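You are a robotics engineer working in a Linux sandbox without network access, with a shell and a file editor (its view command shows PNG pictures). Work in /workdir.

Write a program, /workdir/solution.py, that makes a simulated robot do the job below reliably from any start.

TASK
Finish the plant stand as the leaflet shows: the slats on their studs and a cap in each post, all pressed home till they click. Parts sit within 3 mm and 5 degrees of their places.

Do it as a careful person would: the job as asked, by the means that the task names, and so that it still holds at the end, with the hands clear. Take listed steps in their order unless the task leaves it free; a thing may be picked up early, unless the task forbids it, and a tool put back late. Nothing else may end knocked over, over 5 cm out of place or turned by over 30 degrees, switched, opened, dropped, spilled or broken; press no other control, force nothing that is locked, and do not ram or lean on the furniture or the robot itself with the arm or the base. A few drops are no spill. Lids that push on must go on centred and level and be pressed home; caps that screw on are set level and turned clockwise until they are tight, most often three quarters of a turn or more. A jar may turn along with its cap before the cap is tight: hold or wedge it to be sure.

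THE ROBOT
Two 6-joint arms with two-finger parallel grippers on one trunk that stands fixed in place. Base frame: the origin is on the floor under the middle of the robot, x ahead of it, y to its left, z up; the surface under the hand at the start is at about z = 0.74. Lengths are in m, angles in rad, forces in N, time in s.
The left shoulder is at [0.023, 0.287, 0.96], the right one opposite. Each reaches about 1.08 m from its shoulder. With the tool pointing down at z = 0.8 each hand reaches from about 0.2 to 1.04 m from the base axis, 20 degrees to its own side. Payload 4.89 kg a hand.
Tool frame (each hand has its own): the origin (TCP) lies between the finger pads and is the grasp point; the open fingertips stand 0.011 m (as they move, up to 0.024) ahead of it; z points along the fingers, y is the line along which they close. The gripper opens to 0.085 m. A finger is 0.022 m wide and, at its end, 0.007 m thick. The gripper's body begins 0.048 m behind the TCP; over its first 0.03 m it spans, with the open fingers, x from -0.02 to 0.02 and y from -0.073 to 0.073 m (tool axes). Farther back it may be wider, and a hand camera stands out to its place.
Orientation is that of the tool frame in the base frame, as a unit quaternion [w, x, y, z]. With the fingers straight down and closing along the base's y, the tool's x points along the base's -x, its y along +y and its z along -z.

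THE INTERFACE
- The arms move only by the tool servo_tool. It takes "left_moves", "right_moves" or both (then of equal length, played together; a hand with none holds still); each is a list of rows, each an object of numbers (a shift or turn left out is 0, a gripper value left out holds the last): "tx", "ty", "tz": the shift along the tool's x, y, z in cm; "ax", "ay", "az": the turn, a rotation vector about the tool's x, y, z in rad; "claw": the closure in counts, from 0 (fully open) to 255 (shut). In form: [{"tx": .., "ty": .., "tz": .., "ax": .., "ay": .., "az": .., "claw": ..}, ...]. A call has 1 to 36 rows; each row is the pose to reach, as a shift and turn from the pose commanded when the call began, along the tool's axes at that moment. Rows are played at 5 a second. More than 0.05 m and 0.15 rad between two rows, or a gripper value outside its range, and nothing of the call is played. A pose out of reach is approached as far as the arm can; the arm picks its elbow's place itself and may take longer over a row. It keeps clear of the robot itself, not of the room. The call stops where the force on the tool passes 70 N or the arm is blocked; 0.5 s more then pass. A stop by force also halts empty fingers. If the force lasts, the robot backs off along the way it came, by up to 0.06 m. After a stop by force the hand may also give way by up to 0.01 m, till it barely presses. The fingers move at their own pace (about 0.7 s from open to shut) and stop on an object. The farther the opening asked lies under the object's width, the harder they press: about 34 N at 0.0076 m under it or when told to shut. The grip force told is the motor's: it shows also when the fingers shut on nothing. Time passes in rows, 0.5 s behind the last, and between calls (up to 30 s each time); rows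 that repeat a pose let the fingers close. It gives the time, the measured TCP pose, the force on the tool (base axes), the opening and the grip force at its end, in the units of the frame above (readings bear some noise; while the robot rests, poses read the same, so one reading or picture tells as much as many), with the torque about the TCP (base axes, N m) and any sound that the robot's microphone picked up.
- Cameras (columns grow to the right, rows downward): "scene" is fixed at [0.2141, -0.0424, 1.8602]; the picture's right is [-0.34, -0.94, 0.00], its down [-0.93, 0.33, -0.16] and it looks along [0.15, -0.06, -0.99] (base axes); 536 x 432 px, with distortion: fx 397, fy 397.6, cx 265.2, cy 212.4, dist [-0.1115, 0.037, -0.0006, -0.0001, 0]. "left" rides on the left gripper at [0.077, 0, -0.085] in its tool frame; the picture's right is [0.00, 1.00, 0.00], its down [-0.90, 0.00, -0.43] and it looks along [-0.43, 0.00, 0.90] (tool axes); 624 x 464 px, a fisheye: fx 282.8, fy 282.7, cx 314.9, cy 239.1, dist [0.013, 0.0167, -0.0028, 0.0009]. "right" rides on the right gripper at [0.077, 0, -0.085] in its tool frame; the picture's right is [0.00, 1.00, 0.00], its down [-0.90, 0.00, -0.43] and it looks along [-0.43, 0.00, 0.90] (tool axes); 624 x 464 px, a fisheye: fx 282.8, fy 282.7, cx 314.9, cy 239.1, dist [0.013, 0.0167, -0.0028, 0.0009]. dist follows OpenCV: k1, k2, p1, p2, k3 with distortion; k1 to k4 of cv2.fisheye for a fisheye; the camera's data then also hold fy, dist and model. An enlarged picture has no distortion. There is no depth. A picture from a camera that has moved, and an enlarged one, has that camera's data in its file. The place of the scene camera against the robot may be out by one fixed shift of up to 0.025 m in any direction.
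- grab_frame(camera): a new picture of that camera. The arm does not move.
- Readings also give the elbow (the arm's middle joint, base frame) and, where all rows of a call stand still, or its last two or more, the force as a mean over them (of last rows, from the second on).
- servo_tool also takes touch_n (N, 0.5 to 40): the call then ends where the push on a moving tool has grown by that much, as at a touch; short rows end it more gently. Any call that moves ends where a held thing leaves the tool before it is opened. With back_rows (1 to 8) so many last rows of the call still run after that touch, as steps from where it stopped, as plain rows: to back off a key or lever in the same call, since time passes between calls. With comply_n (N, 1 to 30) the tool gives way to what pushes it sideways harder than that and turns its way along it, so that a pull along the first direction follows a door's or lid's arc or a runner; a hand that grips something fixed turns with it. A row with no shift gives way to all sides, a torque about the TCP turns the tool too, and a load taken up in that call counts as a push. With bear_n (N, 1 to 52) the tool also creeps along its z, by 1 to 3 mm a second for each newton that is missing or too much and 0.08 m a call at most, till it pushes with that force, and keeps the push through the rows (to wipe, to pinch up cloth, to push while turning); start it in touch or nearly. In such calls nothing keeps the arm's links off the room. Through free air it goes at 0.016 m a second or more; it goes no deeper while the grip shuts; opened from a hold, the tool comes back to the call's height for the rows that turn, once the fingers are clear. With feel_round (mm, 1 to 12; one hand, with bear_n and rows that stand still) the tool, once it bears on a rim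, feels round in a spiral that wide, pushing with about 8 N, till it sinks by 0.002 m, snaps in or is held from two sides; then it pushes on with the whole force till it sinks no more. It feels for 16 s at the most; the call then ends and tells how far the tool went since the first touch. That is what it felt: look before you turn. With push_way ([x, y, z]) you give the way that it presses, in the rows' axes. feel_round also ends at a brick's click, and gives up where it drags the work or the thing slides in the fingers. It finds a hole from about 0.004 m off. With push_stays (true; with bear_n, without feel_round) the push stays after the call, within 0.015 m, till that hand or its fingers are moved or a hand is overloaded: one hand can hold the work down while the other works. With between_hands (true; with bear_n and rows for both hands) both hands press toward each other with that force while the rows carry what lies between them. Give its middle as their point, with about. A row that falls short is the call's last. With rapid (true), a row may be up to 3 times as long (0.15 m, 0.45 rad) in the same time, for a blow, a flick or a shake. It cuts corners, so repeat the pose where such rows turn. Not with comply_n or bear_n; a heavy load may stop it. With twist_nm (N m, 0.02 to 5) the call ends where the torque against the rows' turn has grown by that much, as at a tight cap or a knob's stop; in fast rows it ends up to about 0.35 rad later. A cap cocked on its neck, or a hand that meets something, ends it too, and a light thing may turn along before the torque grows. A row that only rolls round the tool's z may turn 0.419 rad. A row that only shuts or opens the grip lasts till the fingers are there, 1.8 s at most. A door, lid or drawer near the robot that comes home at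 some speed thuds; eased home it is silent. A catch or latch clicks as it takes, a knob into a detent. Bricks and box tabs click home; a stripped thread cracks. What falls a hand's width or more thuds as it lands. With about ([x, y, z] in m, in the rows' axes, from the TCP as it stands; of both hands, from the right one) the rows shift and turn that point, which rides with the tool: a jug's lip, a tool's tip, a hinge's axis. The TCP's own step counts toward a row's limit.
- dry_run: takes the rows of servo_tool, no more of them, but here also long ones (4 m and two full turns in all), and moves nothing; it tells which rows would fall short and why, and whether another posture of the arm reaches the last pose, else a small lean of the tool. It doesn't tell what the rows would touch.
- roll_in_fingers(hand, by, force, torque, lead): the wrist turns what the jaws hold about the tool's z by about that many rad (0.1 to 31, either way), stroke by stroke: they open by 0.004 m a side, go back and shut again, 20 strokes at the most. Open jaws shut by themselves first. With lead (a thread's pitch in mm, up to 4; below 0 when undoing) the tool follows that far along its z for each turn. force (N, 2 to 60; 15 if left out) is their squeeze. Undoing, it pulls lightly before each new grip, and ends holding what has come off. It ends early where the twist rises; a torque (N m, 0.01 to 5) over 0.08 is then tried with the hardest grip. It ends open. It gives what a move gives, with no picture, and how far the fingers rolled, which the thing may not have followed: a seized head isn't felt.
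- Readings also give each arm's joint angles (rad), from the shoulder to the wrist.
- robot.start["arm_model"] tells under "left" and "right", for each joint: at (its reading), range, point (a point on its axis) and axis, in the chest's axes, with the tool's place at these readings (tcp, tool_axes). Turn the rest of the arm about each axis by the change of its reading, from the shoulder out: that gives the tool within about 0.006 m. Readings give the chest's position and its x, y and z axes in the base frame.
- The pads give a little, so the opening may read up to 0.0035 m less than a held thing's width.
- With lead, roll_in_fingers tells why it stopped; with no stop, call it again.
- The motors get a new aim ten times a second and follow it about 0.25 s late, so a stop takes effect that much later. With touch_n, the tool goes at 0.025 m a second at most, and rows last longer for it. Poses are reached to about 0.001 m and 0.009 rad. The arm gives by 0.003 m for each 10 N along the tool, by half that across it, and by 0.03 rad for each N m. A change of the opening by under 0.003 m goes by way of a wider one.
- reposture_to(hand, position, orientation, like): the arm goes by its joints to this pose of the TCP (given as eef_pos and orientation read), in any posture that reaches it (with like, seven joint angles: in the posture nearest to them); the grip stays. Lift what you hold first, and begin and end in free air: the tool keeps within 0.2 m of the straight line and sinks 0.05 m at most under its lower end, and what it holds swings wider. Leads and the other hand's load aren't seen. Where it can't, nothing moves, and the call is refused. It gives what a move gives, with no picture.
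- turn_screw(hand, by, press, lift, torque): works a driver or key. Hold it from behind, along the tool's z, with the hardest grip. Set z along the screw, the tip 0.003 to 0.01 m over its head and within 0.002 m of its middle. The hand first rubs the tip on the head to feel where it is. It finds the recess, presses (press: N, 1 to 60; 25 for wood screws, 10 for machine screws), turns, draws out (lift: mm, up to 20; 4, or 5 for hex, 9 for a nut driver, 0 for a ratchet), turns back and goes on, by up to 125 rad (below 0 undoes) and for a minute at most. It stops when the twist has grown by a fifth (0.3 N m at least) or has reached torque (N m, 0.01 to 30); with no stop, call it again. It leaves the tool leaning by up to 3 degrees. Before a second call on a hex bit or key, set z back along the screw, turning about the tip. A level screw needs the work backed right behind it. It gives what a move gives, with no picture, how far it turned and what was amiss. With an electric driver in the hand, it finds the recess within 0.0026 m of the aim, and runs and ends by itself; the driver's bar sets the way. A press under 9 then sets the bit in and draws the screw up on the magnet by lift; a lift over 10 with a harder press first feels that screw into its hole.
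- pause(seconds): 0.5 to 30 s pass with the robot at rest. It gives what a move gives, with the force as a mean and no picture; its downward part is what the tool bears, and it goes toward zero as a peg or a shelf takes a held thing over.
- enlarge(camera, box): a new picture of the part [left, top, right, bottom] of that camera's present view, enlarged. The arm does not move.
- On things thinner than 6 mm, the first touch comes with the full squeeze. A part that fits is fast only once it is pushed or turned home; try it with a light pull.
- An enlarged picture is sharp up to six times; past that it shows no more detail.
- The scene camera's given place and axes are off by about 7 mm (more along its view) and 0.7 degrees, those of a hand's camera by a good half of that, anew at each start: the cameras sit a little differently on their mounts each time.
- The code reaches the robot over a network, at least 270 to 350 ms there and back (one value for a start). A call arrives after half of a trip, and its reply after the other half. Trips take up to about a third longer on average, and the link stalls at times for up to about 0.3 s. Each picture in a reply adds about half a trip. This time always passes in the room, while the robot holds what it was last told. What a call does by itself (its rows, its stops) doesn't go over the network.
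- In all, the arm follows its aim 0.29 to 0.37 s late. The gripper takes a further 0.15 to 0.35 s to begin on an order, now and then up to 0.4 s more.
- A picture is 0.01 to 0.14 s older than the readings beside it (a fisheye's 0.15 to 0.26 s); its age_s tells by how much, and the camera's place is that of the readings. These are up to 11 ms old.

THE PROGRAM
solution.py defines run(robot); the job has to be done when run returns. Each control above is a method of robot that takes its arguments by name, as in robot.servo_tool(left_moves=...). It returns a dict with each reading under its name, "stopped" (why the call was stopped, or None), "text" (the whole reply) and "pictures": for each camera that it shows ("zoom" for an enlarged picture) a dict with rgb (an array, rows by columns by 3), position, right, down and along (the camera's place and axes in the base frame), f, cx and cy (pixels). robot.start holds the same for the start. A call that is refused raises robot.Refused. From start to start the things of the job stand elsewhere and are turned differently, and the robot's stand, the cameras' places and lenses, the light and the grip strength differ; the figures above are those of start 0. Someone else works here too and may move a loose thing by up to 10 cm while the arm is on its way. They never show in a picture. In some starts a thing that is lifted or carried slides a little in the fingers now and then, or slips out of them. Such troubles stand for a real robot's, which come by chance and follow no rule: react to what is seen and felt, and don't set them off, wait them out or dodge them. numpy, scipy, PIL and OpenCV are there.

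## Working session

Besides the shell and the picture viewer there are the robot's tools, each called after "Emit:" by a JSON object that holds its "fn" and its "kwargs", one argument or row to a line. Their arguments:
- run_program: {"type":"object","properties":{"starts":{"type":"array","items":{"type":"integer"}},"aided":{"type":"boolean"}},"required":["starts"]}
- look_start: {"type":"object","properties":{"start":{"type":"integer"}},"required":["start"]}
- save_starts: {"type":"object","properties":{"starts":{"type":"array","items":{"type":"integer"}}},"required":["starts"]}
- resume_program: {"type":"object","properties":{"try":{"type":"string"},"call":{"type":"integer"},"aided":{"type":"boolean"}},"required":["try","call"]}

Start 0 reads:
clock: 0.0
left_eef_pos: [0.5408, 0.1474, 1.0666]
left_orientation: [0.0, -0.001, 1.0, 0.0]
left_contact_force: [-0.1, -0.2, -0.1]
left_ft_torque: [0.01, 0.02, 0.0]
left_width: 0.0851
left_finger_force: 0.0
left_joint angles: [0.271, 0.12, 0.0, 1.637, 1.759, 1.571, 0.272]
left_elbow: [0.1085, 0.398, 1.3801]
right_eef_pos: [0.5137, -0.4151, 1.1295]
right_orientation: [0.0, 0.0, 1.0, 0.0]
right_contact_force: [0.7, -0.9, 0.0]
right_ft_torque: [0.0, 0.02, -0.02]
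right_width: 0.0853
right_finger_force: 0.0
right_joint angles: [-0.29, -0.138, 0.0, 1.733, 1.595, 1.571, -0.29]
right_elbow: [0.0032, -0.3976, 1.3794]
chest position: [-0.0, -0.0, 0.9598]
chest axes: [[1.0, 0.0004, 0.0], [-0.0004, 1.0, 0.0], [0.0, 0.0, 1.0]]
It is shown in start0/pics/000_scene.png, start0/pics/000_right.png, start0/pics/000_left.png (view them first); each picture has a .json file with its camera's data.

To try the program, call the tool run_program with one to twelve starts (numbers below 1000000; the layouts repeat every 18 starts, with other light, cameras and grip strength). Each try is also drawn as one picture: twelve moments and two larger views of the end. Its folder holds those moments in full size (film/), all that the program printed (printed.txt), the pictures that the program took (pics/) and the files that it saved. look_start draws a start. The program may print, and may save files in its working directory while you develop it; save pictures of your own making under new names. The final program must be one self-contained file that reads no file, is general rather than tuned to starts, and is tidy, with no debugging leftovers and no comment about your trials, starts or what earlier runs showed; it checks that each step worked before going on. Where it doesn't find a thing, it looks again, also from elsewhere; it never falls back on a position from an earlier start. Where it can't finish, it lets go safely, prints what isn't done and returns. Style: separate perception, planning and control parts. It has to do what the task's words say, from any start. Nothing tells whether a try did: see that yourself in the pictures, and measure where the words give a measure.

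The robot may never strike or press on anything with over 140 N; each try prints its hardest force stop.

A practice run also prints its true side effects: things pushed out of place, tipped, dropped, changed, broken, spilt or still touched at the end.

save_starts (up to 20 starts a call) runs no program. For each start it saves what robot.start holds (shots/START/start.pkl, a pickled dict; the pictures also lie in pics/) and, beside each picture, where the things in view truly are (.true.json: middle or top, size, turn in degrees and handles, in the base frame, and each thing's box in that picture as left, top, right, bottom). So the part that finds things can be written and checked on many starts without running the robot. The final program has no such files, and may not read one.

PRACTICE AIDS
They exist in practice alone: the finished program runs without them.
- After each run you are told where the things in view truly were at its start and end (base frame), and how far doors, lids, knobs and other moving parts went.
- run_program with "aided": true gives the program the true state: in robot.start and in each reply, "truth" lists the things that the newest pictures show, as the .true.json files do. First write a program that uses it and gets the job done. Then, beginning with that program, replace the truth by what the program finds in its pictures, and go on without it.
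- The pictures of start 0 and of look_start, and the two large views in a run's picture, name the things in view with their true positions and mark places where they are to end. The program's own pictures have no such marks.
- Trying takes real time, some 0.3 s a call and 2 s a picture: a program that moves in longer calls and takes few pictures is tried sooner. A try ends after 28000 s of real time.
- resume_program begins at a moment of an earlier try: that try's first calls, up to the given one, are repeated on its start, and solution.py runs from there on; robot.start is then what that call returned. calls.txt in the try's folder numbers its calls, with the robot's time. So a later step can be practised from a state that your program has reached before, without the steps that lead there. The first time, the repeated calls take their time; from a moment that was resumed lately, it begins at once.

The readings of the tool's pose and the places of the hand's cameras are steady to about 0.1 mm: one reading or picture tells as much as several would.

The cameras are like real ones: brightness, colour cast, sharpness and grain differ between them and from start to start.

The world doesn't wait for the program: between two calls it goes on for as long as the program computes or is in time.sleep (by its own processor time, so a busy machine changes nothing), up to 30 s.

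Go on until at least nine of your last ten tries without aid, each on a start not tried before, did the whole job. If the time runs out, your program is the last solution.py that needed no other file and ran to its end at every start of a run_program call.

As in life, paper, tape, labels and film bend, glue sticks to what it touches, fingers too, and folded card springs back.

```bash
cd /workdir; ls -laR . | head -50; cat start0/pics/*.json
```

```text
.:
total 16
drwxr-xr-x  4 agent agent 4096 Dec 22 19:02 .
drwxr-xr-x 22 root  root  4096 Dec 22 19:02 ..
drwxr-xr-x  2 agent agent 4096 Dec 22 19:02 pics
drwxr-xr-x  3 agent agent 4096 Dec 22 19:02 start0

./pics:
total 8
drwxr-xr-x 2 agent agent 4096 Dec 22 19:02 .
drwxr-xr-x 4 agent agent 4096 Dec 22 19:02 ..

./start0:
total 12
drwxr-xr-x 3 agent agent 4096 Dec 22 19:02 .
drwxr-xr-x 4 agent agent 4096 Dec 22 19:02 ..
drwxr-xr-x 2 agent agent 4096 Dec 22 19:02 pics

./start0/pics:
total 1104
drwxr-xr-x 2 agent agent   4096 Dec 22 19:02 .
drwxr-xr-x 3 agent agent   4096 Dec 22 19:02 ..
-rw-r--r-- 1 agent agent    268 Jan  1  1970 000_left.json
-rw-r--r-- 1 agent agent 383804 Jan  1  1970 000_left.png
-rw-r--r-- 1 agent agent    269 Jan  1  1970 000_right.json
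-rw-r--r-- 1 agent agent 396882 Jan  1  1970 000_right.png
-rw-r--r-- 1 agent agent    278 Jan  1  1970 000_scene.json
-rw-r--r-- 1 agent agent 327366 Jan  1  1970 000_scene.png
{"position": [0.4638, 0.1475, 1.1514], "right": [-0.0014, 1.0, 0.0008], "down": [0.903, 0.0009, 0.4297], "along": [0.4297, 0.0012, -0.903], "f": 282.8, "cx": 314.9, "cy": 239.1, "fy": 282.7, "dist": [0.013, 0.0167, -0.0028, 0.0009], "model": "fisheye", "age_s": 0.201}{"position": [0.4375, -0.4156, 1.2137], "right": [-0.001, 1.0, 0.0005], "down": [0.9029, 0.0007, 0.4299], "along": [0.4299, 0.001, -0.9029], "f": 282.8, "cx": 314.9, "cy": 239.1, "fy": 282.7, "dist": [0.013, 0.0167, -0.0028, 0.0009], "model": "fisheye", "age_s": 0.186}{"position": [0.2141, -0.0424, 1.8602], "right": [-0.3382, -0.9411, 0.0], "down": [-0.9284, 0.3336, -0.1636], "along": [0.154, -0.0553, -0.9865], "f": 397.0, "cx": 265.2, "cy": 212.4, "fy": 397.6, "dist": [-0.1115, 0.037, -0.0006, -0.0001, 0], "model": "radial", "age_s": 0.079}
```

View /workdir/start0/pics/000_scene.png

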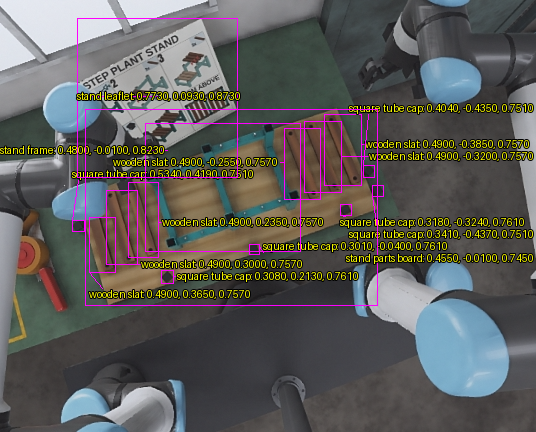

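View /workdir/start0/pics/000_right.png

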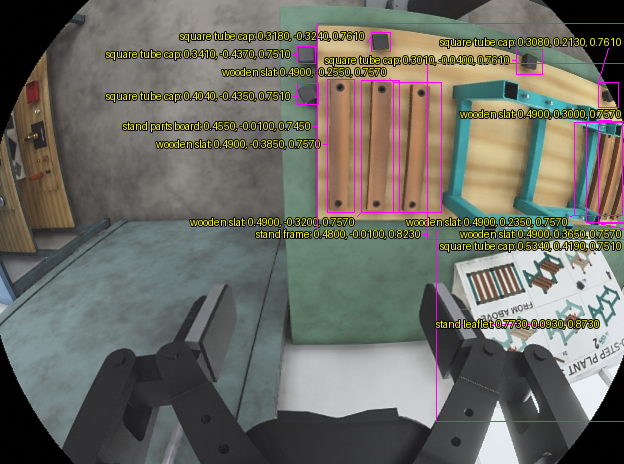

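View /workdir/start0/pics/000_left.png

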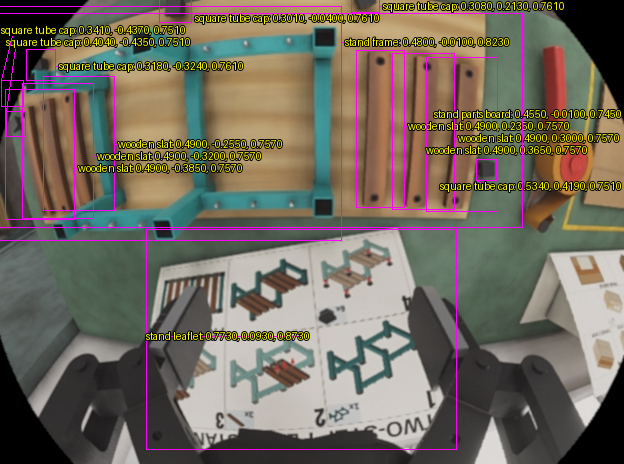

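Emit:
{"fn": "save_starts", "kwargs": {
  "starts": [0,1,2,3,4,5,6,7,8,9,10,11,12,13,14,15,16,17]
}}

```text
shots/0: start.pkl, pics/000_scene.true.json, pics/000_right.true.json, pics/000_left.true.json
shots/1: start.pkl, pics/000_scene.true.json, pics/000_right.true.json, pics/000_left.true.json
shots/2: start.pkl, pics/000_scene.true.json, pics/000_right.true.json, pics/000_left.true.json
shots/3: start.pkl, pics/000_scene.true.json, pics/000_right.true.json, pics/000_left.true.json
shots/4: start.pkl, pics/000_scene.true.json, pics/000_right.true.json, pics/000_left.true.json
shots/5: start.pkl, pics/000_scene.true.json, pics/000_right.true.json, pics/000_left.true.json
shots/6: start.pkl, pics/000_scene.true.json, pics/000_right.true.json, pics/000_left.true.json
shots/7: start.pkl, pics/000_scene.true.json, pics/000_right.true.json, pics/000_left.true.json
shots/8: start.pkl, pics/000_scene.true.json, pics/000_right.true.json, pics/000_left.true.json
shots/9: start.pkl, pics/000_scene.true.json, pics/000_right.true.json, pics/000_left.true.json
shots/10: start.pkl, pics/000_scene.true.json, pics/000_right.true.json, pics/000_left.true.json
shots/11: start.pkl, pics/000_scene.true.json, pics/000_right.true.json, pics/000_left.true.json
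shots/12: start.pkl, pics/000_scene.true.json, pics/000_right.true.json, pics/000_left.true.json
shots/13: start.pkl, pics/000_scene.true.json, pics/000_right.true.json, pics/000_left.true.json
shots/14: start.pkl, pics/000_scene.true.json, pics/000_right.true.json, pics/000_left.true.json
shots/15: start.pkl, pics/000_scene.true.json, pics/000_right.true.json, pics/000_left.true.json
shots/16: start.pkl, pics/000_scene.true.json, pics/000_right.true.json, pics/000_left.true.json
shots/17: start.pkl, pics/000_scene.true.json, pics/000_right.true.json, pics/000_left.true.json
```

```bash
cd /workdir; ls -R shots | head -40; nproc; free -g; python3 -c "import cv2, scipy, numpy, sys; print(cv2.__version__, scipy.__version__, numpy.__version__, sys.version)"; pip list 2>/dev/null
```

```text
shots:
0
1
10
11
12
13
14
15
16
17
2
3
4
5
6
7
8
9

shots/0:
pics
start.pkl

shots/0/pics:
000_left.json
000_left.png
000_left.true.json
000_right.json
000_right.png
000_right.true.json
000_scene.json
000_scene.png
000_scene.true.json

shots/1:
pics
start.pkl

shots/1/pics:
2
               total        used        free      shared  buff/cache   available
Mem:               3           0           3           0           0           3
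Swap:              0           0           0
4.12.0 1.16.1 2.3.5 3.13.15 (main, Aug  5 2026, 12:25:43) [GCC 15.3.0]
```

```bash
cd /workdir; cat shots/0/pics/000_scene.true.json; echo; python3 -c "
import pickle
d=pickle.load(open('shots/0/start.pkl','rb'))
for k,v in d.items():
    if k=='pictures':
        for c,p in v.items(): print(c,{kk:(vv if kk!='rgb' else vv.shape) for kk,vv in p.items()})
    else: print(k,':',v)
"
python3 -c "
from PIL import Image
import numpy as np
for g in range(3):
    W=Image.new('RGB',(536*3,432*2))
    for i in range(6):
        W.paste(Image.open(f'shots/{g*6+i}/pics/000_scene.png'),((i%3)*536,(i//3)*432))
    W.save(f'pics/scenes{g}.png')
"
```

```text
{"time_s": 0.0, "things": [{"name": "wooden slat", "centre": [0.49, 0.235, 0.757], "size": [0.03, 0.216, 0.015], "yaw": -90.0, "tilt": 0, "foot_top_z": [0.75, 0.765], "box": [128, 182, 158, 257]}, {"name": "wooden slat", "centre": [0.49, 0.3, 0.757], "size": [0.03, 0.216, 0.015], "yaw": -90.0, "tilt": 0, "foot_top_z": [0.75, 0.765], "box": [106, 190, 137, 264]}, {"name": "wooden slat", "centre": [0.49, 0.365, 0.757], "size": [0.03, 0.216, 0.015], "yaw": -90.0, "tilt": 0, "foot_top_z": [0.75, 0.765], "box": [89, 217, 115, 272]}, {"name": "wooden slat", "centre": [0.49, -0.255, 0.757], "size": [0.03, 0.216, 0.015], "yaw": -90.0, "tilt": 0, "foot_top_z": [0.75, 0.765], "box": [284, 128, 320, 199]}, {"name": "wooden slat", "centre": [0.49, -0.32, 0.757], "size": [0.03, 0.216, 0.015], "yaw": -90.0, "tilt": 0, "foot_top_z": [0.75, 0.765], "box": [304, 121, 341, 192]}, {"name": "wooden slat", "centre": [0.49, -0.385, 0.757], "size": [0.03, 0.216, 0.015], "yaw": -90.0, "tilt": 0, "foot_top_z": [0.75, 0.765], "box": [324, 114, 361, 185]}, {"name": "square tube cap", "centre": [0.301, -0.04, 0.761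], "size": [0.025, 0.025, 0.022], "yaw": 174.0, "tilt": 0, "foot_top_z": [0.75, 0.772], "box": [249, 244, 259, 254]}, {"name": "square tube cap", "centre": [0.308, 0.213, 0.761], "size": [0.025, 0.025, 0.022], "yaw": 25.0, "tilt": 0, "foot_top_z": [0.75, 0.772], "box": [161, 270, 173, 283]}, {"name": "square tube cap", "centre": [0.534, 0.419, 0.751], "size": [0.025, 0.025, 0.022], "yaw": -169.0, "tilt": 0, "foot_top_z": [0.74, 0.762], "box": [72, 220, 84, 231]}, {"name": "square tube cap", "centre": [0.318, -0.324, 0.761], "size": [0.025, 0.025, 0.022], "yaw": 8.0, "tilt": 0, "foot_top_z": [0.75, 0.772], "box": [340, 204, 351, 215]}, {"name": "square tube cap", "centre": [0.404, -0.435, 0.751], "size": [0.025, 0.025, 0.022], "yaw": 116.0, "tilt": 0, "foot_top_z": [0.74, 0.762], "box": [363, 165, 374, 177]}, {"name": "square tube cap", "centre": [0.341, -0.437, 0.751], "size": [0.025, 0.025, 0.022], "yaw": 93.0, "tilt": 0, "foot_top_z": [0.74, 0.762], "box": [372, 185, 383, 196]}, {"name": "stand frame", "centre": [0.48, -0.01, 0.823], "size": [0.365, 0.215, 0.147], "yaw": -90.0, "tilt": 0, "foot_top_z": [0.75, 0.897], "box": [145, 123, 300, 251]}, {"name": "stand leaflet", "centre": [0.773, 0.093, 0.873], "size": [0.42, 0.193, 0.265], "yaw": -79.0, "tilt": 0, "foot_top_z": [0.74, 1.005], "box": [77, 18, 237, 177]}, {"name": "stand parts board", "centre": [0.455, -0.01, 0.745], "size": [0.82, 0.33, 0.01], "yaw": -90.0, "tilt": 0, "foot_top_z": [0.74, 0.75], "box": [85, 109, 377, 305]}]}
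stopped : None
text : clock: 0.0
left_eef_pos: [0.5408, 0.1474, 1.0666]
left_orientation: [0.0, -0.001, 1.0, 0.0]
left_contact_force: [-0.1, -0.2, -0.1]
left_ft_torque: [0.01, 0.02, 0.0]
left_width: 0.0851
left_finger_force: 0.0
left_joint angles: [0.271, 0.12, 0.0, 1.637, 1.759, 1.571, 0.272]
left_elbow: [0.1085, 0.398, 1.3801]
right_eef_pos: [0.5137, -0.4151, 1.1295]
right_orientation: [0.0, 0.0, 1.0, 0.0]
right_contact_force: [0.7, -0.9, 0.0]
right_ft_torque: [0.0, 0.02, -0.02]
right_width: 0.0853
right_finger_force: 0.0
right_joint angles: [-0.29, -0.138, 0.0, 1.733, 1.595, 1.571, -0.29]
right_elbow: [0.0032, -0.3976, 1.3794]
chest position: [-0.0, -0.0, 0.9598]
chest axes: [[1.0, 0.0004, 0.0], [-0.0004, 1.0, 0.0], [0.0, 0.0, 1.0]]
clock : 0.0
left_eef_pos : [0.5408, 0.1474, 1.0666]
left_orientation : [0.0, -0.001, 1.0, 0.0]
left_contact_force : [-0.1, -0.2, -0.1]
left_ft_torque : [0.01, 0.02, 0.0]
left_width : 0.0851
left_finger_force : 0.0
left_joint angles : [0.271, 0.12, 0.0, 1.637, 1.759, 1.571, 0.272]
left_elbow : [0.1085, 0.398, 1.3801]
right_eef_pos : [0.5137, -0.4151, 1.1295]
right_orientation : [0.0, 0.0, 1.0, 0.0]
right_contact_force : [0.7, -0.9, 0.0]
right_ft_torque : [0.0, 0.02, -0.02]
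right_width : 0.0853
right_finger_force : 0.0
right_joint angles : [-0.29, -0.138, 0.0, 1.733, 1.595, 1.571, -0.29]
right_elbow : [0.0032, -0.3976, 1.3794]
chest position : [-0.0, -0.0, 0.9598]
chest axes : [[1.0, 0.0004, 0.0], [-0.0004, 1.0, 0.0], [0.0, 0.0, 1.0]]
scene {'position': array([ 0.2141, -0.0424,  1.8602]), 'right': array([-0.3382, -0.9411,  0.    ]), 'down': array([-0.9284,  0.3336, -0.1636]), 'along': array([ 0.154 , -0.0553, -0.9865]), 'f': 397.0, 'cx': 265.2, 'cy': 212.4, 'fy': 397.6, 'dist': array([-1.115e-01,  3.700e-02, -6.000e-04, -1.000e-04,  0.000e+00]), 'model': 'radial', 'age_s': 0.079, 'rgb': (432, 536, 3)}
right {'position': array([ 0.4375, -0.4156,  1.2137]), 'right': array([-1.e-03,  1.e+00,  5.e-04]), 'down': array([9.029e-01, 7.000e-04, 4.299e-01]), 'along': array([ 0.4299,  0.001 , -0.9029]), 'f': 282.8, 'cx': 314.9, 'cy': 239.1, 'fy': 282.7, 'dist': array([ 0.013 ,  0.0167, -0.0028,  0.0009]), 'model': 'fisheye', 'age_s': 0.186, 'rgb': (464, 624, 3)}
left {'position': array([0.4638, 0.1475, 1.1514]), 'right': array([-1.4e-03,  1.0e+00,  8.0e-04]), 'down': array([9.030e-01, 9.000e-04, 4.297e-01]), 'along': array([ 0.4297,  0.0012, -0.903 ]), 'f': 282.8, 'cx': 314.9, 'cy': 239.1, 'fy': 282.7, 'dist': array([ 0.013 ,  0.0167, -0.0028,  0.0009]), 'model': 'fisheye', 'age_s': 0.201, 'rgb': (464, 624, 3)}
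arm_model : {'left': {'at': [0.27105, 0.12078, 0.0, 1.63782, 1.75877, 1.57062, 0.27175], 'range': [[-2.96706, 2.96706], [-1.65806, 1.95477], [0.0, 0.0], [0.03491, 2.86234], [-1.15192, 4.76475], [-2.96706, 2.96706], [-3.05433, 3.05433]], 'point': [[0.06, 0.42, 0.0], [0.023, 0.287, 0.0], [0.023, 0.287, 0.0], [0.1075, 0.3995, 0.4219], [0.4785, 0.2964, 0.3487], [0.4445, 0.1741, 0.3487], [0.5409, 0.1472, 0.2488]], 'axis': [[0.0, 0.0, -1.0], [0.2678, 0.9635, 0.0], [0.0, 0.0, 0.0], [0.2678, 0.9635, 0.0], [-0.2678, -0.9635, 0.0], [0.9635, -0.2678, 0.0003], [-0.0002, 0.0003, 1.0]], 'slides': [False, False, False, False, False, False, False], 'tcp': [0.5409, 0.1472, 0.1067], 'tool_axes': [[-1.0, -0.0006, -0.0002], [-0.0006, 1.0, -0.0003], [0.0002, -0.0003, -1.0]]}, 'right': {'at': [-0.28972, -0.13823, 0.0, 1.73294, 1.59471, 1.5708, -0.29007], 'range': [[-2.96706, 2.96706], [-1.65806, 1.95477], [0.0, 0.0], [0.03491, 2.86234], [-1.15192, 4.76475], [-2.96706, 2.96706], [-3.05433, 3.05433]], 'point': [[0.06, -0.42, 0.0], [0.0994, -0.2878, 0.0], [0.0994, -0.2878, 0.0], [0.0059, -0.3966, 0.4209], [0.3815, -0.5085, 0.4116], [0.4177, -0.3868, 0.4116], [0.5136, -0.4154, 0.3116]], 'axis': [[0.0, 0.0, 1.0], [0.2856, 0.9583, 0.0], [0.0, 0.0, 0.0], [0.2856, 0.9583, 0.0], [-0.2856, -0.9583, 0.0], [-0.9583, 0.2856, -0.0001], [0.0001, 0.0, -1.0]], 'slides': [False, False, False, False, False, False, False], 'tcp': [0.5136, -0.4154, 0.1695], 'tool_axes': [[-1.0, -0.0004, -0.0001], [-0.0004, 1.0, 0.0], [0.0001, 0.0, -1.0]]}}
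```

View /workdir/pics/scenes0.png

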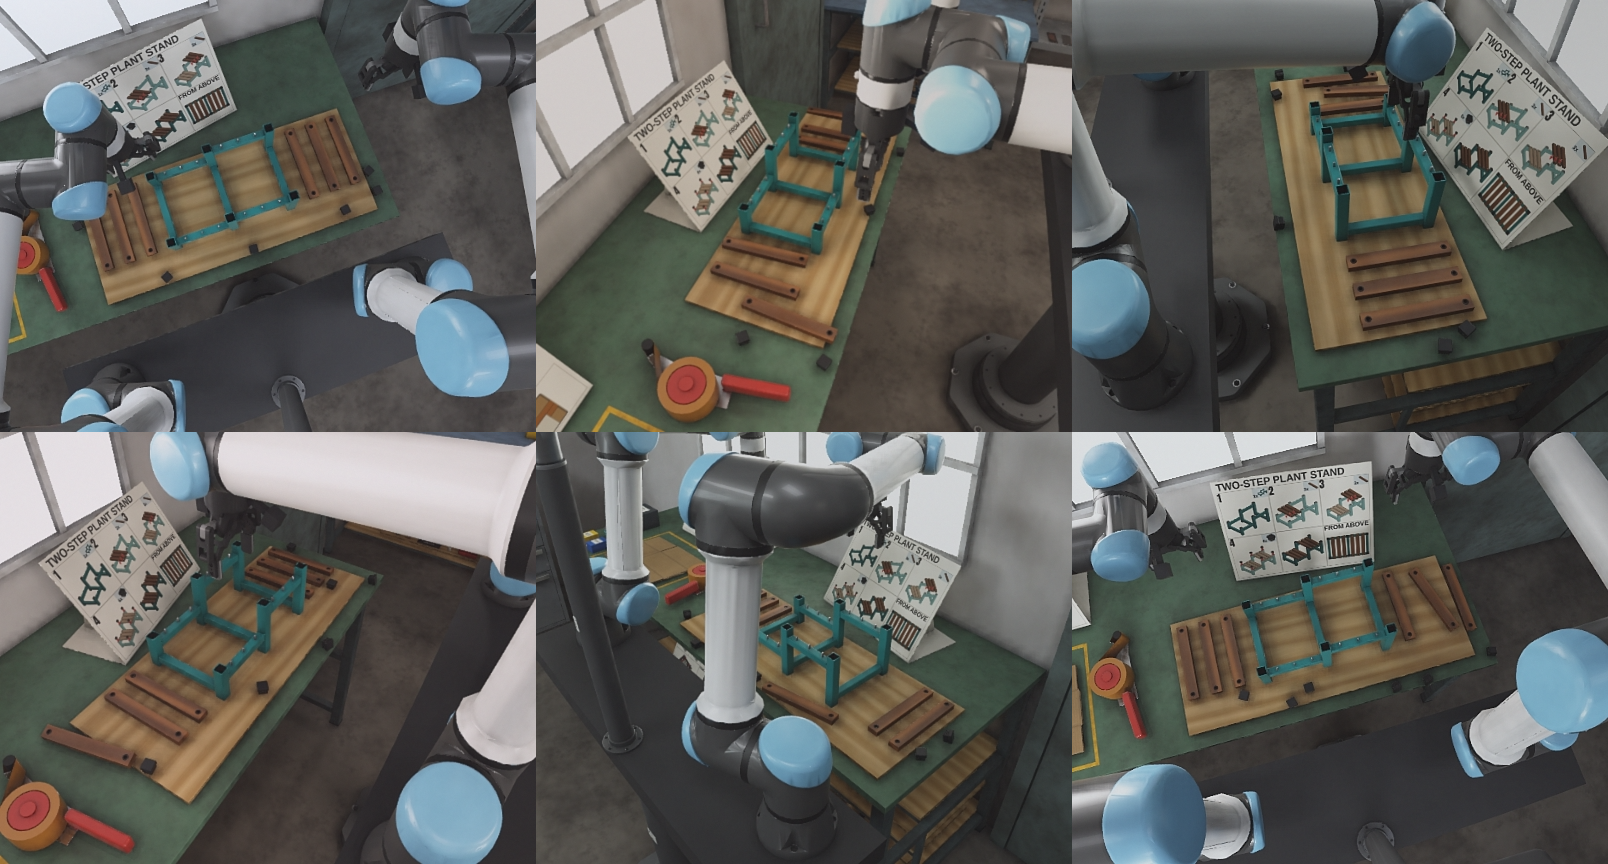

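View /workdir/pics/scenes1.png

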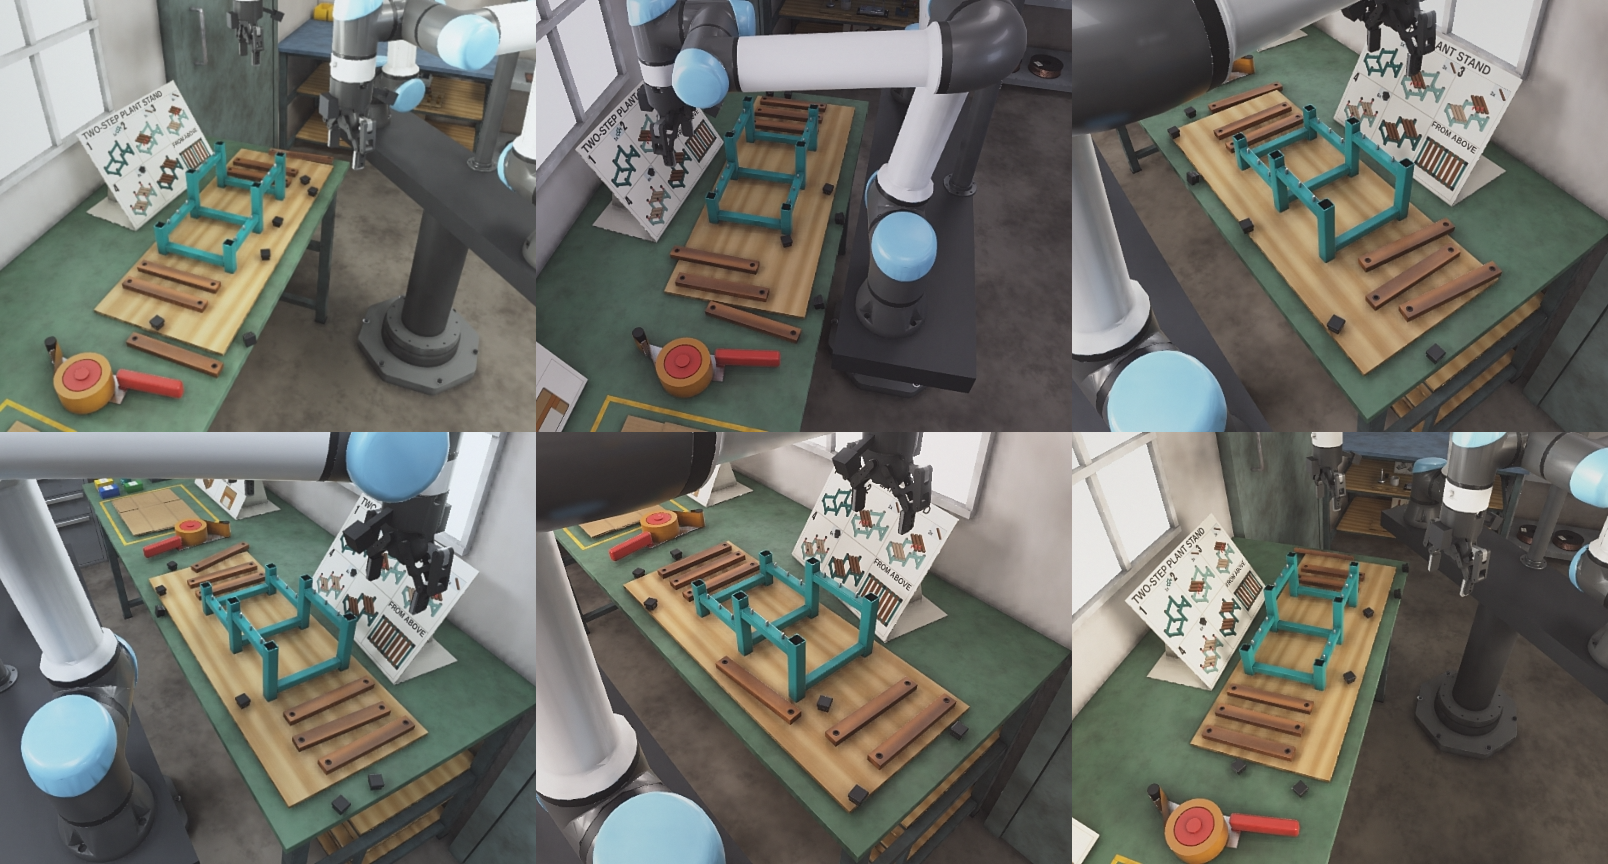

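View /workdir/pics/scenes2.png

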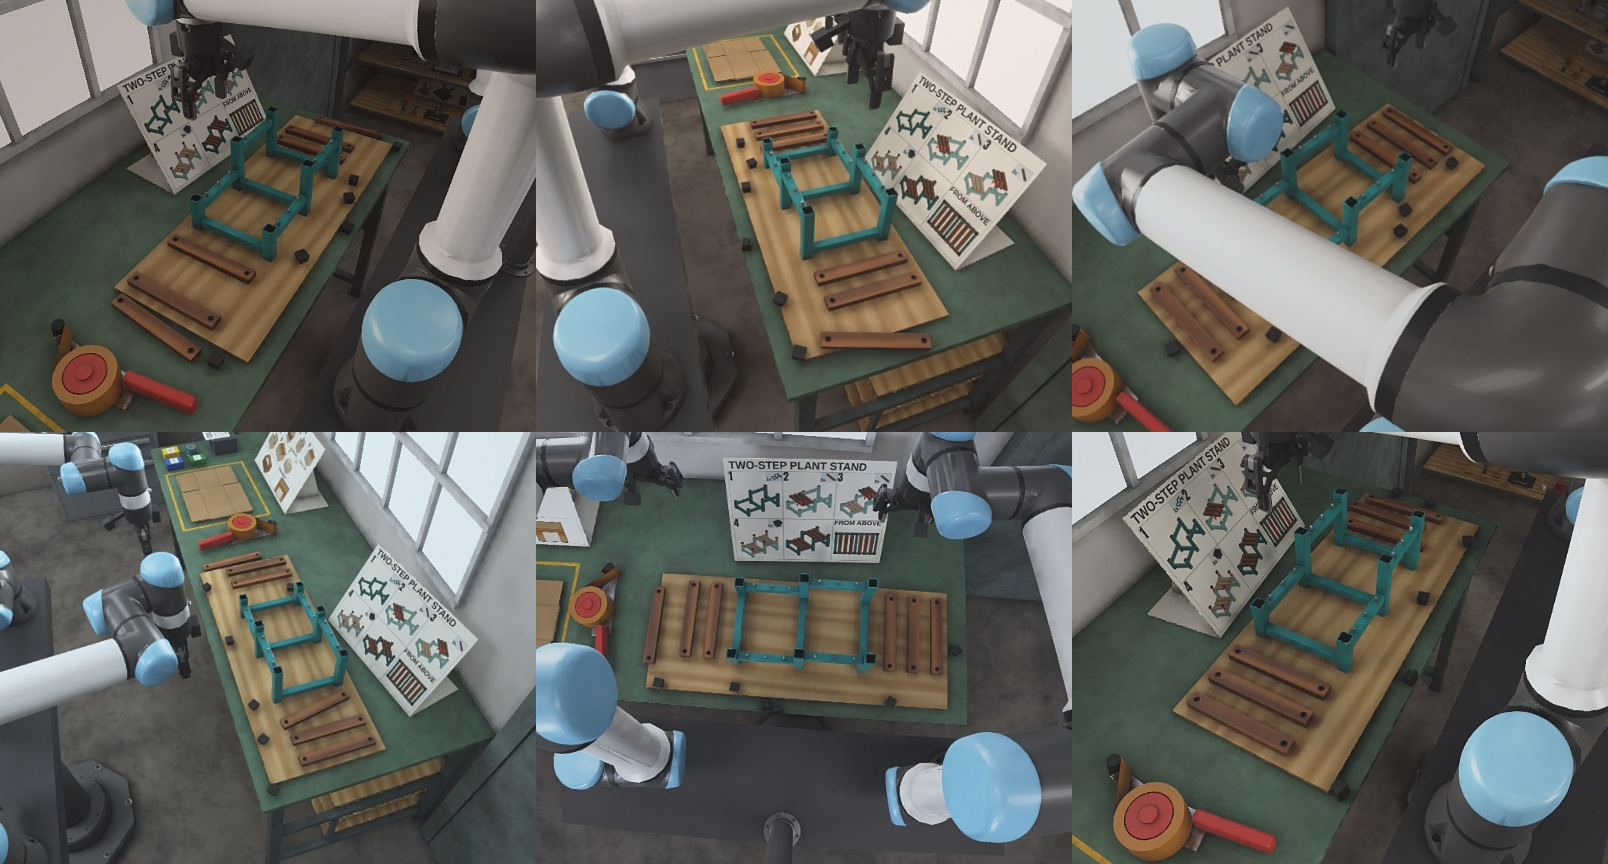

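```bash
cd /workdir; python3 -c "
import json,pickle
for s in range(18):
    th={}
    for c in ['scene','left','right']:
        for t in json.load(open(f'shots/{s}/pics/000_{c}.true.json'))['things']:
            th[(t['name'],tuple(t['centre']))]=t
    d=pickle.load(open(f'shots/{s}/start.pkl','rb'))
    print('---',s,'L',d['left_eef_pos'],d['left_orientation'],'R',d['right_eef_pos'],d['right_orientation'],d['chest position'])
    for n in ['wooden slat','square tube cap']:
        print(' ',n[-4:],' '.join('(%.3f %.3f %.3f %d%s)'%(*t['centre'],t['yaw'],'' if t['tilt']==0 else ' T%d'%t['tilt']) for t in th.values() if t['name']==n))
    for t in th.values():
        if t['name'] not in ['wooden slat','square tube cap']: print('  ',t['name'],t['centre'],t['size'],t['yaw'])
"
```

```text
--- 0 L [0.5408, 0.1474, 1.0666] [0.0, -0.001, 1.0, 0.0] R [0.5137, -0.4151, 1.1295] [0.0, 0.0, 1.0, 0.0] [-0.0, -0.0, 0.9598]
  slat (0.490 0.235 0.757 -90) (0.490 0.300 0.757 -90) (0.490 0.365 0.757 -90) (0.490 -0.255 0.757 -90) (0.490 -0.320 0.757 -90) (0.490 -0.385 0.757 -90)
   cap (0.301 -0.040 0.761 174) (0.308 0.213 0.761 25) (0.534 0.419 0.751 -169) (0.318 -0.324 0.761 8) (0.404 -0.435 0.751 116) (0.341 -0.437 0.751 93)
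   stand frame [0.48, -0.01, 0.823] [0.365, 0.215, 0.147] -90.0
   stand leaflet [0.773, 0.093, 0.873] [0.42, 0.193, 0.265] -79.0
   stand parts board [0.455, -0.01, 0.745] [0.82, 0.33, 0.01] -90.0
--- 1 L [0.619, 0.2546, 1.1018] [0.0, -0.001, 1.0, 0.0] R [0.5834, -0.3097, 1.0643] [0.0, 0.0, 1.0, 0.0] [0.0001, 0.0, 0.96]
  slat (0.852 0.214 0.757 94) (0.840 0.300 0.757 -90) (0.730 0.365 0.757 -94) (0.840 -0.255 0.757 -90) (0.840 -0.320 0.757 -90) (0.864 -0.448 0.747 -87)
   cap (0.644 -0.011 0.761 131) (0.804 0.440 0.751 -47) (0.627 0.432 0.751 163) (0.682 -0.089 0.761 -24) (0.613 -0.309 0.751 14) (0.705 -0.436 0.751 31)
--- 2 L [0.6194, 0.3115, 1.0668] [0.0, 0.0, 1.0, 0.0] R [0.532, -0.1766, 1.0563] [0.0, 0.0, 1.0, 0.0] [0.0001, 0.0001, 0.9598]
  slat (0.540 0.235 0.757 -90) (0.590 0.300 0.757 -96) (0.540 0.365 0.757 -90) (0.540 -0.255 0.757 -90) (0.540 -0.320 0.757 -90) (0.540 -0.385 0.757 -90)
   cap (0.574 0.433 0.751 89) (0.352 0.319 0.761 -70) (0.371 0.428 0.752 9 T77) (0.310 -0.122 0.752 92 T77) (0.570 -0.459 0.751 -107) (0.621 -0.435 0.751 -151)
   stand frame [0.53, -0.01, 0.823] [0.365, 0.215, 0.147] -90.0
   stand parts board [0.505, -0.01, 0.745] [0.82, 0.33, 0.01] -90.0
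   stand leaflet [0.826, -0.05, 0.873] [0.42, 0.193, 0.265] -81.0
   red tape gun [0.514, 0.564, 0.769] [0.307, 0.125, 0.058] 10.0
--- 3 L [0.5133, 0.2246, 1.0938] [0.0, 0.0, 1.0, 0.0] R [0.5569, -0.307, 1.0992] [0.0, 0.0, 1.0, 0.0] [-0.0001, -0.0, 0.9601]
  slat (0.640 0.335 0.757 -90) (0.640 0.400 0.757 -90) (0.690 0.520 0.754 -76 T10) (0.640 -0.155 0.757 -90) (0.640 -0.220 0.757 -90) (0.640 -0.285 0.757 -90)
   cap (0.411 -0.008 0.752 72 T77) (0.546 0.488 0.761 -76) (0.467 0.204 0.761 132) (0.706 -0.346 0.751 175) (0.504 -0.223 0.761 -90) (0.418 -0.322 0.752 6 T77)
   stand frame [0.63, 0.09, 0.823] [0.365, 0.215, 0.147] -90.0
   stand parts board [0.605, 0.09, 0.745] [0.82, 0.33, 0.01] -90.0
--- 4 L [0.6432, 0.4511, 1.0568] [0.0, 0.0, 1.0, 0.0] R [0.5509, -0.1036, 1.125] [0.0, 0.0, 1.0, 0.0] [0.0002, -0.0002, 0.9599]
  slat (0.490 0.235 0.757 -90) (0.490 0.300 0.757 -90) (0.490 0.365 0.757 -90) (0.321 -0.129 0.757 13) (0.490 -0.320 0.757 -90) (0.490 -0.385 0.757 -90)
   cap (0.463 0.411 0.751 -1) (0.333 0.422 0.752 -22 T77) (0.268 0.268 0.751 2) (0.298 0.020 0.761 -179) (0.508 -0.449 0.752 112 T77) (0.414 -0.440 0.751 41)
   stand frame [0.48, -0.01, 0.823] [0.365, 0.215, 0.147] -90.0
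   red tape gun [0.464, 0.564, 0.769] [0.307, 0.125, 0.058] 10.0
   stand leaflet [0.797, -0.004, 0.873] [0.42, 0.193, 0.265] -99.0
   stand parts board [0.455, -0.01, 0.745] [0.82, 0.33, 0.01] -90.0
--- 5 L [0.5873, 0.249, 1.1021] [0.0, 0.0, 1.0, 0.0] R [0.6053, -0.2813, 1.1043] [0.0, 0.0, 1.0, 0.0] [-0.0001, -0.0001, 0.9599]
  slat (0.490 0.235 0.757 -90) (0.490 0.300 0.757 -90) (0.490 0.365 0.757 -90) (0.490 -0.255 0.757 -90) (0.481 -0.360 0.757 -75) (0.471 -0.439 0.747 89)
   cap (0.299 0.110 0.761 -76) (0.326 0.056 0.761 -178) (0.353 0.230 0.761 -118) (0.266 -0.173 0.752 98 T77) (0.287 -0.470 0.751 74 T180) (0.261 -0.263 0.752 -163 T77)
   stand leaflet [0.774, -0.037, 0.873] [0.42, 0.193, 0.265] -97.0
   stand frame [0.48, -0.01, 0.823] [0.365, 0.215, 0.147] -90.0
--- 6 L [0.5867, 0.2668, 1.1261] [0.0, 0.0, 1.0, 0.0] R [0.5759, -0.2594, 1.1493] [0.0, 0.0, 1.0, 0.0] [-0.0001, -0.0001, 0.9601]
  slat (0.902 0.067 0.757 -135) (0.948 0.113 0.757 -135) (0.971 0.285 0.747 45) (0.555 -0.279 0.757 -135) (0.509 -0.325 0.757 -135) (0.370 -0.349 0.754 54 T13)
   cap (0.813 0.310 0.752 -84 T77) (0.984 0.200 0.761 31) (0.679 0.082 0.761 -109) (0.438 -0.127 0.761 31) (0.431 -0.195 0.761 -162) (0.595 -0.032 0.761 -50)
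   stand frame [0.721, -0.099, 0.823] [0.365, 0.215, 0.147] -135.0
   stand leaflet [0.856, -0.383, 0.873] [0.42, 0.193, 0.265] -141.0
--- 7 L [0.5016, 0.3623, 1.114] [0.0, 0.0, 1.0, 0.0] R [0.5433, -0.1374, 1.11] [0.0, 0.0, 1.0, 0.0] [-0.0001, -0.0, 0.9601]
  slat (0.482 0.342 0.757 -91) (0.349 0.484 0.747 -98) (0.440 0.415 0.757 -90) (0.440 -0.205 0.757 -90) (0.440 -0.270 0.757 -90) (0.440 -0.335 0.757 -90)
   cap (0.212 0.141 0.752 93 T77) (0.217 0.407 0.752 -69 T77) (0.326 0.253 0.761 30) (0.258 0.049 0.761 166) (0.470 -0.395 0.751 90) (0.532 -0.391 0.752 29 T77)
   stand frame [0.43, 0.04, 0.823] [0.365, 0.215, 0.147] -90.0
   stand leaflet [0.722, 0.09, 0.873] [0.42, 0.193, 0.265] -96.0
   stand parts board [0.405, 0.04, 0.745] [0.82, 0.33, 0.01] -90.0
   red tape gun [0.414, 0.614, 0.769] [0.307, 0.125, 0.058] 10.0
--- 8 L [0.6532, 0.318, 1.0498] [0.0, 0.0, 1.0, 0.0] R [0.568, -0.1797, 1.1414] [0.0, 0.0, 1.0, 0.0] [0.0001, -0.0002, 0.9599]
  slat (0.540 0.235 0.757 -90) (0.540 0.300 0.757 -90) (0.582 0.422 0.747 -94) (0.581 -0.254 0.757 83) (0.540 -0.320 0.757 -90) (0.572 -0.388 0.757 -98)
   cap (0.319 0.194 0.752 8 T77) (0.423 0.442 0.751 -83) (0.348 0.371 0.761 -177) (0.342 -0.024 0.761 83) (0.354 -0.322 0.761 23) (0.459 -0.464 0.751 -176)
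   stand frame [0.53, -0.01, 0.823] [0.365, 0.215, 0.147] -90.0
   red tape gun [0.514, 0.564, 0.769] [0.307, 0.125, 0.058] 10.0
   stand leaflet [0.827, -0.008, 0.873] [0.42, 0.193, 0.265] -88.0
   stand parts board [0.505, -0.01, 0.745] [0.82, 0.33, 0.01] -90.0
--- 9 L [0.5545, 0.0827, 1.0691] [0.0, 0.0, 1.0, 0.0] R [0.5274, -0.4697, 1.1157] [0.0, 0.0, 1.0, 0.0] [-0.0002, -0.0001, 0.96]
  slat (0.540 0.135 0.757 -90) (0.540 0.200 0.757 -90) (0.578 0.299 0.757 -74) (0.540 -0.355 0.757 -90) (0.523 -0.424 0.757 -94) (0.540 -0.485 0.757 -90)
   cap (0.320 0.126 0.752 88 T77) (0.350 0.203 0.761 -171) (0.426 0.330 0.751 106) (0.502 -0.557 0.751 -24) (0.373 -0.274 0.761 -174) (0.420 -0.563 0.751 -169)
   stand frame [0.53, -0.11, 0.823] [0.365, 0.215, 0.147] -90.0
   stand parts board [0.505, -0.11, 0.745] [0.82, 0.33, 0.01] -90.0
   stand leaflet [0.812, -0.177, 0.873] [0.42, 0.193, 0.265] -95.0
--- 10 L [0.5832, 0.3071, 1.1104] [0.0, 0.0, 1.0, 0.0] R [0.5541, -0.2367, 1.118] [0.0, 0.0, 1.0, 0.0] [0.0001, 0.0, 0.9601]
  slat (0.540 0.235 0.757 -90) (0.540 0.300 0.757 -90) (0.540 0.365 0.757 -90) (0.518 -0.304 0.757 88) (0.384 -0.117 0.757 -174) (0.540 -0.385 0.757 -90)
   cap (0.517 0.432 0.751 -88) (0.352 0.260 0.761 119) (0.394 0.414 0.751 23) (0.455 -0.237 0.761 -151) (0.602 -0.441 0.751 2) (0.364 -0.414 0.761 -80)
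   stand frame [0.53, -0.01, 0.823] [0.365, 0.215, 0.147] -90.0
   red tape gun [0.514, 0.564, 0.769] [0.307, 0.125, 0.058] 10.0
   stand parts board [0.505, -0.01, 0.745] [0.82, 0.33, 0.01] -90.0
--- 11 L [0.5609, 0.2328, 1.0967] [0.0, 0.0, 1.0, 0.0] R [0.5651, -0.2438, 1.0598] [0.0, 0.0, 1.0, 0.0] [-0.0003, 0.0, 0.96]
  slat (0.902 0.067 0.757 -135) (0.948 0.113 0.757 -135) (0.994 0.159 0.757 -135) (0.555 -0.279 0.757 -135) (0.509 -0.325 0.757 -135) (0.478 -0.449 0.754 -135 T27)
   cap (0.939 0.314 0.751 106) (1.032 0.203 0.751 -162) (0.701 0.108 0.761 -88) (0.275 -0.234 0.752 -37 T77) (0.523 -0.083 0.761 -173) (0.384 -0.127 0.752 54 T77)
   stand frame [0.721, -0.099, 0.823] [0.365, 0.215, 0.147] -135.0
   stand parts board [0.704, -0.081, 0.745] [0.82, 0.33, 0.01] -135.0
   stand leaflet [0.944, -0.259, 0.873] [0.42, 0.193, 0.265] -133.0
--- 12 L [0.517, 0.2168, 1.0916] [0.0, 0.0, 1.0, 0.0] R [0.6253, -0.2786, 1.0843] [0.0, 0.0, 1.0, 0.0] [-0.0002, -0.0, 0.9602]
  slat (0.490 0.285 0.757 -90) (0.485 0.478 0.747 85) (0.490 0.415 0.757 -90) (0.490 -0.205 0.757 -90) (0.490 -0.270 0.757 -90) (0.439 -0.383 0.754 -82 T14)
   cap (0.271 0.039 0.751 -91) (0.319 0.183 0.761 -31) (0.340 0.478 0.751 -176) (0.323 -0.127 0.761 10) (0.306 -0.053 0.761 -141) (0.275 -0.360 0.751 -91)
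   stand frame [0.48, 0.04, 0.823] [0.365, 0.215, 0.147] -90.0
   stand leaflet [0.779, -0.075, 0.873] [0.42, 0.193, 0.265] -96.0
   stand parts board [0.455, 0.04, 0.745] [0.82, 0.33, 0.01] -90.0
--- 13 L [0.6612, 0.2793, 1.0595] [0.0, 0.0, 1.0, 0.0] R [0.5389, -0.1541, 1.1411] [0.0, 0.0, 1.0, 0.0] [-0.0001, 0.0001, 0.96]
  slat (0.540 0.235 0.757 -90) (0.540 0.300 0.757 -90) (0.540 0.365 0.757 -90) (0.540 -0.255 0.757 -90) (0.540 -0.320 0.757 -90) (0.495 -0.429 0.756 72 T10)
   cap (0.380 0.274 0.761 176) (0.353 0.076 0.761 173) (0.390 0.169 0.761 -166) (0.312 -0.109 0.752 -16 T77) (0.343 -0.284 0.761 -137) (0.344 -0.411 0.761 57)
   stand frame [0.53, -0.01, 0.823] [0.365, 0.215, 0.147] -90.0
   stand leaflet [0.816, -0.099, 0.873] [0.42, 0.193, 0.265] -82.0
   stand parts board [0.505, -0.01, 0.745] [0.82, 0.33, 0.01] -90.0
   red tape gun [0.514, 0.564, 0.769] [0.307, 0.125, 0.058] 10.0
--- 14 L [0.5154, 0.3405, 1.0675] [0.0, 0.0, 1.0, 0.0] R [0.5326, -0.1744, 1.0663] [0.0, 0.0, 1.0, 0.0] [-0.0, -0.0, 0.9599]
  slat (0.616 0.348 0.757 -91) (0.540 0.400 0.757 -90) (0.540 0.465 0.757 -90) (0.540 -0.155 0.757 -90) (0.540 -0.220 0.757 -90) (0.540 -0.285 0.757 -90)
   cap (0.383 0.137 0.761 27) (0.387 0.360 0.761 -78) (0.512 0.520 0.751 -19) (0.394 -0.056 0.761 -106) (0.365 -0.003 0.761 85) (0.402 -0.253 0.761 -17)
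   stand frame [0.53, 0.09, 0.823] [0.365, 0.215, 0.147] -90.0
   stand parts board [0.505, 0.09, 0.745] [0.82, 0.33, 0.01] -90.0
   stand leaflet [0.832, 0.015, 0.873] [0.42, 0.193, 0.265] -83.0
   red tape gun [0.514, 0.664, 0.769] [0.307, 0.125, 0.058] 10.0
--- 15 L [0.5274, 0.2711, 1.0627] [0.0, 0.0, 1.0, 0.0] R [0.5442, -0.1336, 1.05] [0.0, 0.0, 1.0, 0.0] [-0.0001, 0.0, 0.9599]
  slat (0.817 0.474 0.747 -88) (0.890 0.350 0.757 -90) (0.890 0.415 0.757 -90) (0.878 -0.198 0.757 101) (0.890 -0.270 0.757 -90) (0.890 -0.335 0.757 -90)
   cap (0.696 0.361 0.761 25) (0.710 0.111 0.761 -4) (0.969 0.275 0.761 -110) (0.690 -0.387 0.751 129) (0.708 -0.247 0.761 -56) (0.715 -0.136 0.761 120)
   stand frame [0.88, 0.04, 0.823] [0.365, 0.215, 0.147] -90.0
--- 16 L [0.6503, 0.3365, 1.0451] [0.0, 0.0, 1.0, 0.0] R [0.5937, -0.2084, 1.0974] [0.0, 0.0, 1.0, 0.0] [-0.0002, -0.0, 0.96]
  slat (0.440 0.235 0.757 -90) (0.440 0.300 0.757 -90) (0.414 0.397 0.757 -90) (0.440 -0.255 0.757 -90) (0.440 -0.320 0.757 -90) (0.440 -0.385 0.757 -90)
   cap (0.258 0.154 0.761 -98) (0.211 0.039 0.752 103 T77) (0.254 0.360 0.761 172) (0.219 0.072 0.752 -169 T77) (0.402 -0.443 0.751 40) (0.248 -0.260 0.761 -29)
   stand leaflet [0.733, -0.007, 0.873] [0.42, 0.193, 0.265] -87.0
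   stand frame [0.43, -0.01, 0.823] [0.365, 0.215, 0.147] -90.0
   red tape gun [0.414, 0.564, 0.769] [0.307, 0.125, 0.058] 10.0
   stand parts board [0.405, -0.01, 0.745] [0.82, 0.33, 0.01] -90.0
--- 17 L [0.5419, 0.1442, 1.0566] [0.0, 0.0, 1.0, 0.0] R [0.5657, -0.2522, 1.0406] [0.0, 0.0, 1.0, 0.0] [0.0001, 0.0, 0.9598]
  slat (0.490 0.285 0.757 -90) (0.490 0.350 0.757 -90) (0.490 0.415 0.757 -90) (0.490 -0.205 0.757 -90) (0.515 -0.277 0.757 86) (0.490 -0.335 0.757 -90)
   cap (0.317 -0.029 0.761 100) (0.263 0.175 0.752 -99 T77) (0.274 0.439 0.752 75 T77) (0.293 -0.272 0.761 30) (0.541 -0.407 0.751 -13) (0.440 -0.401 0.751 -121)
   stand frame [0.48, 0.04, 0.823] [0.365, 0.215, 0.147] -90.0
   stand leaflet [0.768, 0.061, 0.873] [0.42, 0.193, 0.265] -84.0
   stand parts board [0.455, 0.04, 0.745] [0.82, 0.33, 0.01] -90.0
```

Emit:
{"fn": "save_starts", "kwargs": {
  "starts": [18,19,20,21,22,23,24,25,26,27,28,29,30,31,32,33,34,35]
}}

```text
shots/18: start.pkl, pics/000_scene.true.json, pics/000_right.true.json, pics/000_left.true.json
shots/19: start.pkl, pics/000_scene.true.json, pics/000_right.true.json, pics/000_left.true.json
shots/20: start.pkl, pics/000_scene.true.json, pics/000_right.true.json, pics/000_left.true.json
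shots/21: start.pkl, pics/000_scene.true.json, pics/000_right.true.json, pics/000_left.true.json
shots/22: start.pkl, pics/000_scene.true.json, pics/000_right.true.json, pics/000_left.true.json
shots/23: start.pkl, pics/000_scene.true.json, pics/000_right.true.json, pics/000_left.true.json
shots/24: start.pkl, pics/000_scene.true.json, pics/000_right.true.json, pics/000_left.true.json
shots/25: start.pkl, pics/000_scene.true.json, pics/000_right.true.json, pics/000_left.true.json
shots/26: start.pkl, pics/000_scene.true.json, pics/000_right.true.json, pics/000_left.true.json
shots/27: start.pkl, pics/000_scene.true.json, pics/000_right.true.json, pics/000_left.true.json
shots/28: start.pkl, pics/000_scene.true.json, pics/000_right.true.json, pics/000_left.true.json
shots/29: start.pkl, pics/000_scene.true.json, pics/000_right.true.json, pics/000_left.true.json
shots/30: start.pkl, pics/000_scene.true.json, pics/000_right.true.json, pics/000_left.true.json
shots/31: start.pkl, pics/000_scene.true.json, pics/000_right.true.json, pics/000_left.true.json
shots/32: start.pkl, pics/000_scene.true.json, pics/000_right.true.json, pics/000_left.true.json
shots/33: start.pkl, pics/000_scene.true.json, pics/000_right.true.json, pics/000_left.true.json
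shots/34: start.pkl, pics/000_scene.true.json, pics/000_right.true.json, pics/000_left.true.json
shots/35: start.pkl, pics/000_scene.true.json, pics/000_right.true.json, pics/000_left.true.json
```

Emit:
{"fn": "look_start", "kwargs": {
  "start": 5
}}

```text
clock: 0.0
left_eef_pos: [0.5873, 0.249, 1.1021]
left_orientation: [0.0, 0.0, 1.0, 0.0]
left_contact_force: [-0.8, -0.1, 0.2]
left_ft_torque: [0.01, 0.01, 0.0]
left_width: 0.0851
left_finger_force: 0.1
left_joint angles: [0.07, 0.112, 0.0, 1.555, 1.669, 1.571, 0.07]
left_elbow: [0.1035, 0.4102, 1.3824]
right_eef_pos: [0.6053, -0.2813, 1.1043]
right_orientation: [0.0, 0.0, 1.0, 0.0]
right_contact_force: [0.3, 0.5, -0.4]
right_ft_torque: [-0.03, -0.01, 0.02]
right_width: 0.0852
right_finger_force: 0.0
right_joint angles: [0.009, 0.133, 0.0, 1.527, 1.66, 1.571, 0.009]
right_elbow: [0.1154, -0.4143, 1.3809]
chest position: [-0.0001, -0.0001, 0.9599]
chest axes: [[1.0, 0.0, 0.0], [0.0, 1.0, 0.0], [0.0, 0.0, 1.0]]
pictures: runs/003_start5/pics/000_scene.png, runs/003_start5/pics/000_right.png, runs/003_start5/pics/000_left.png
```

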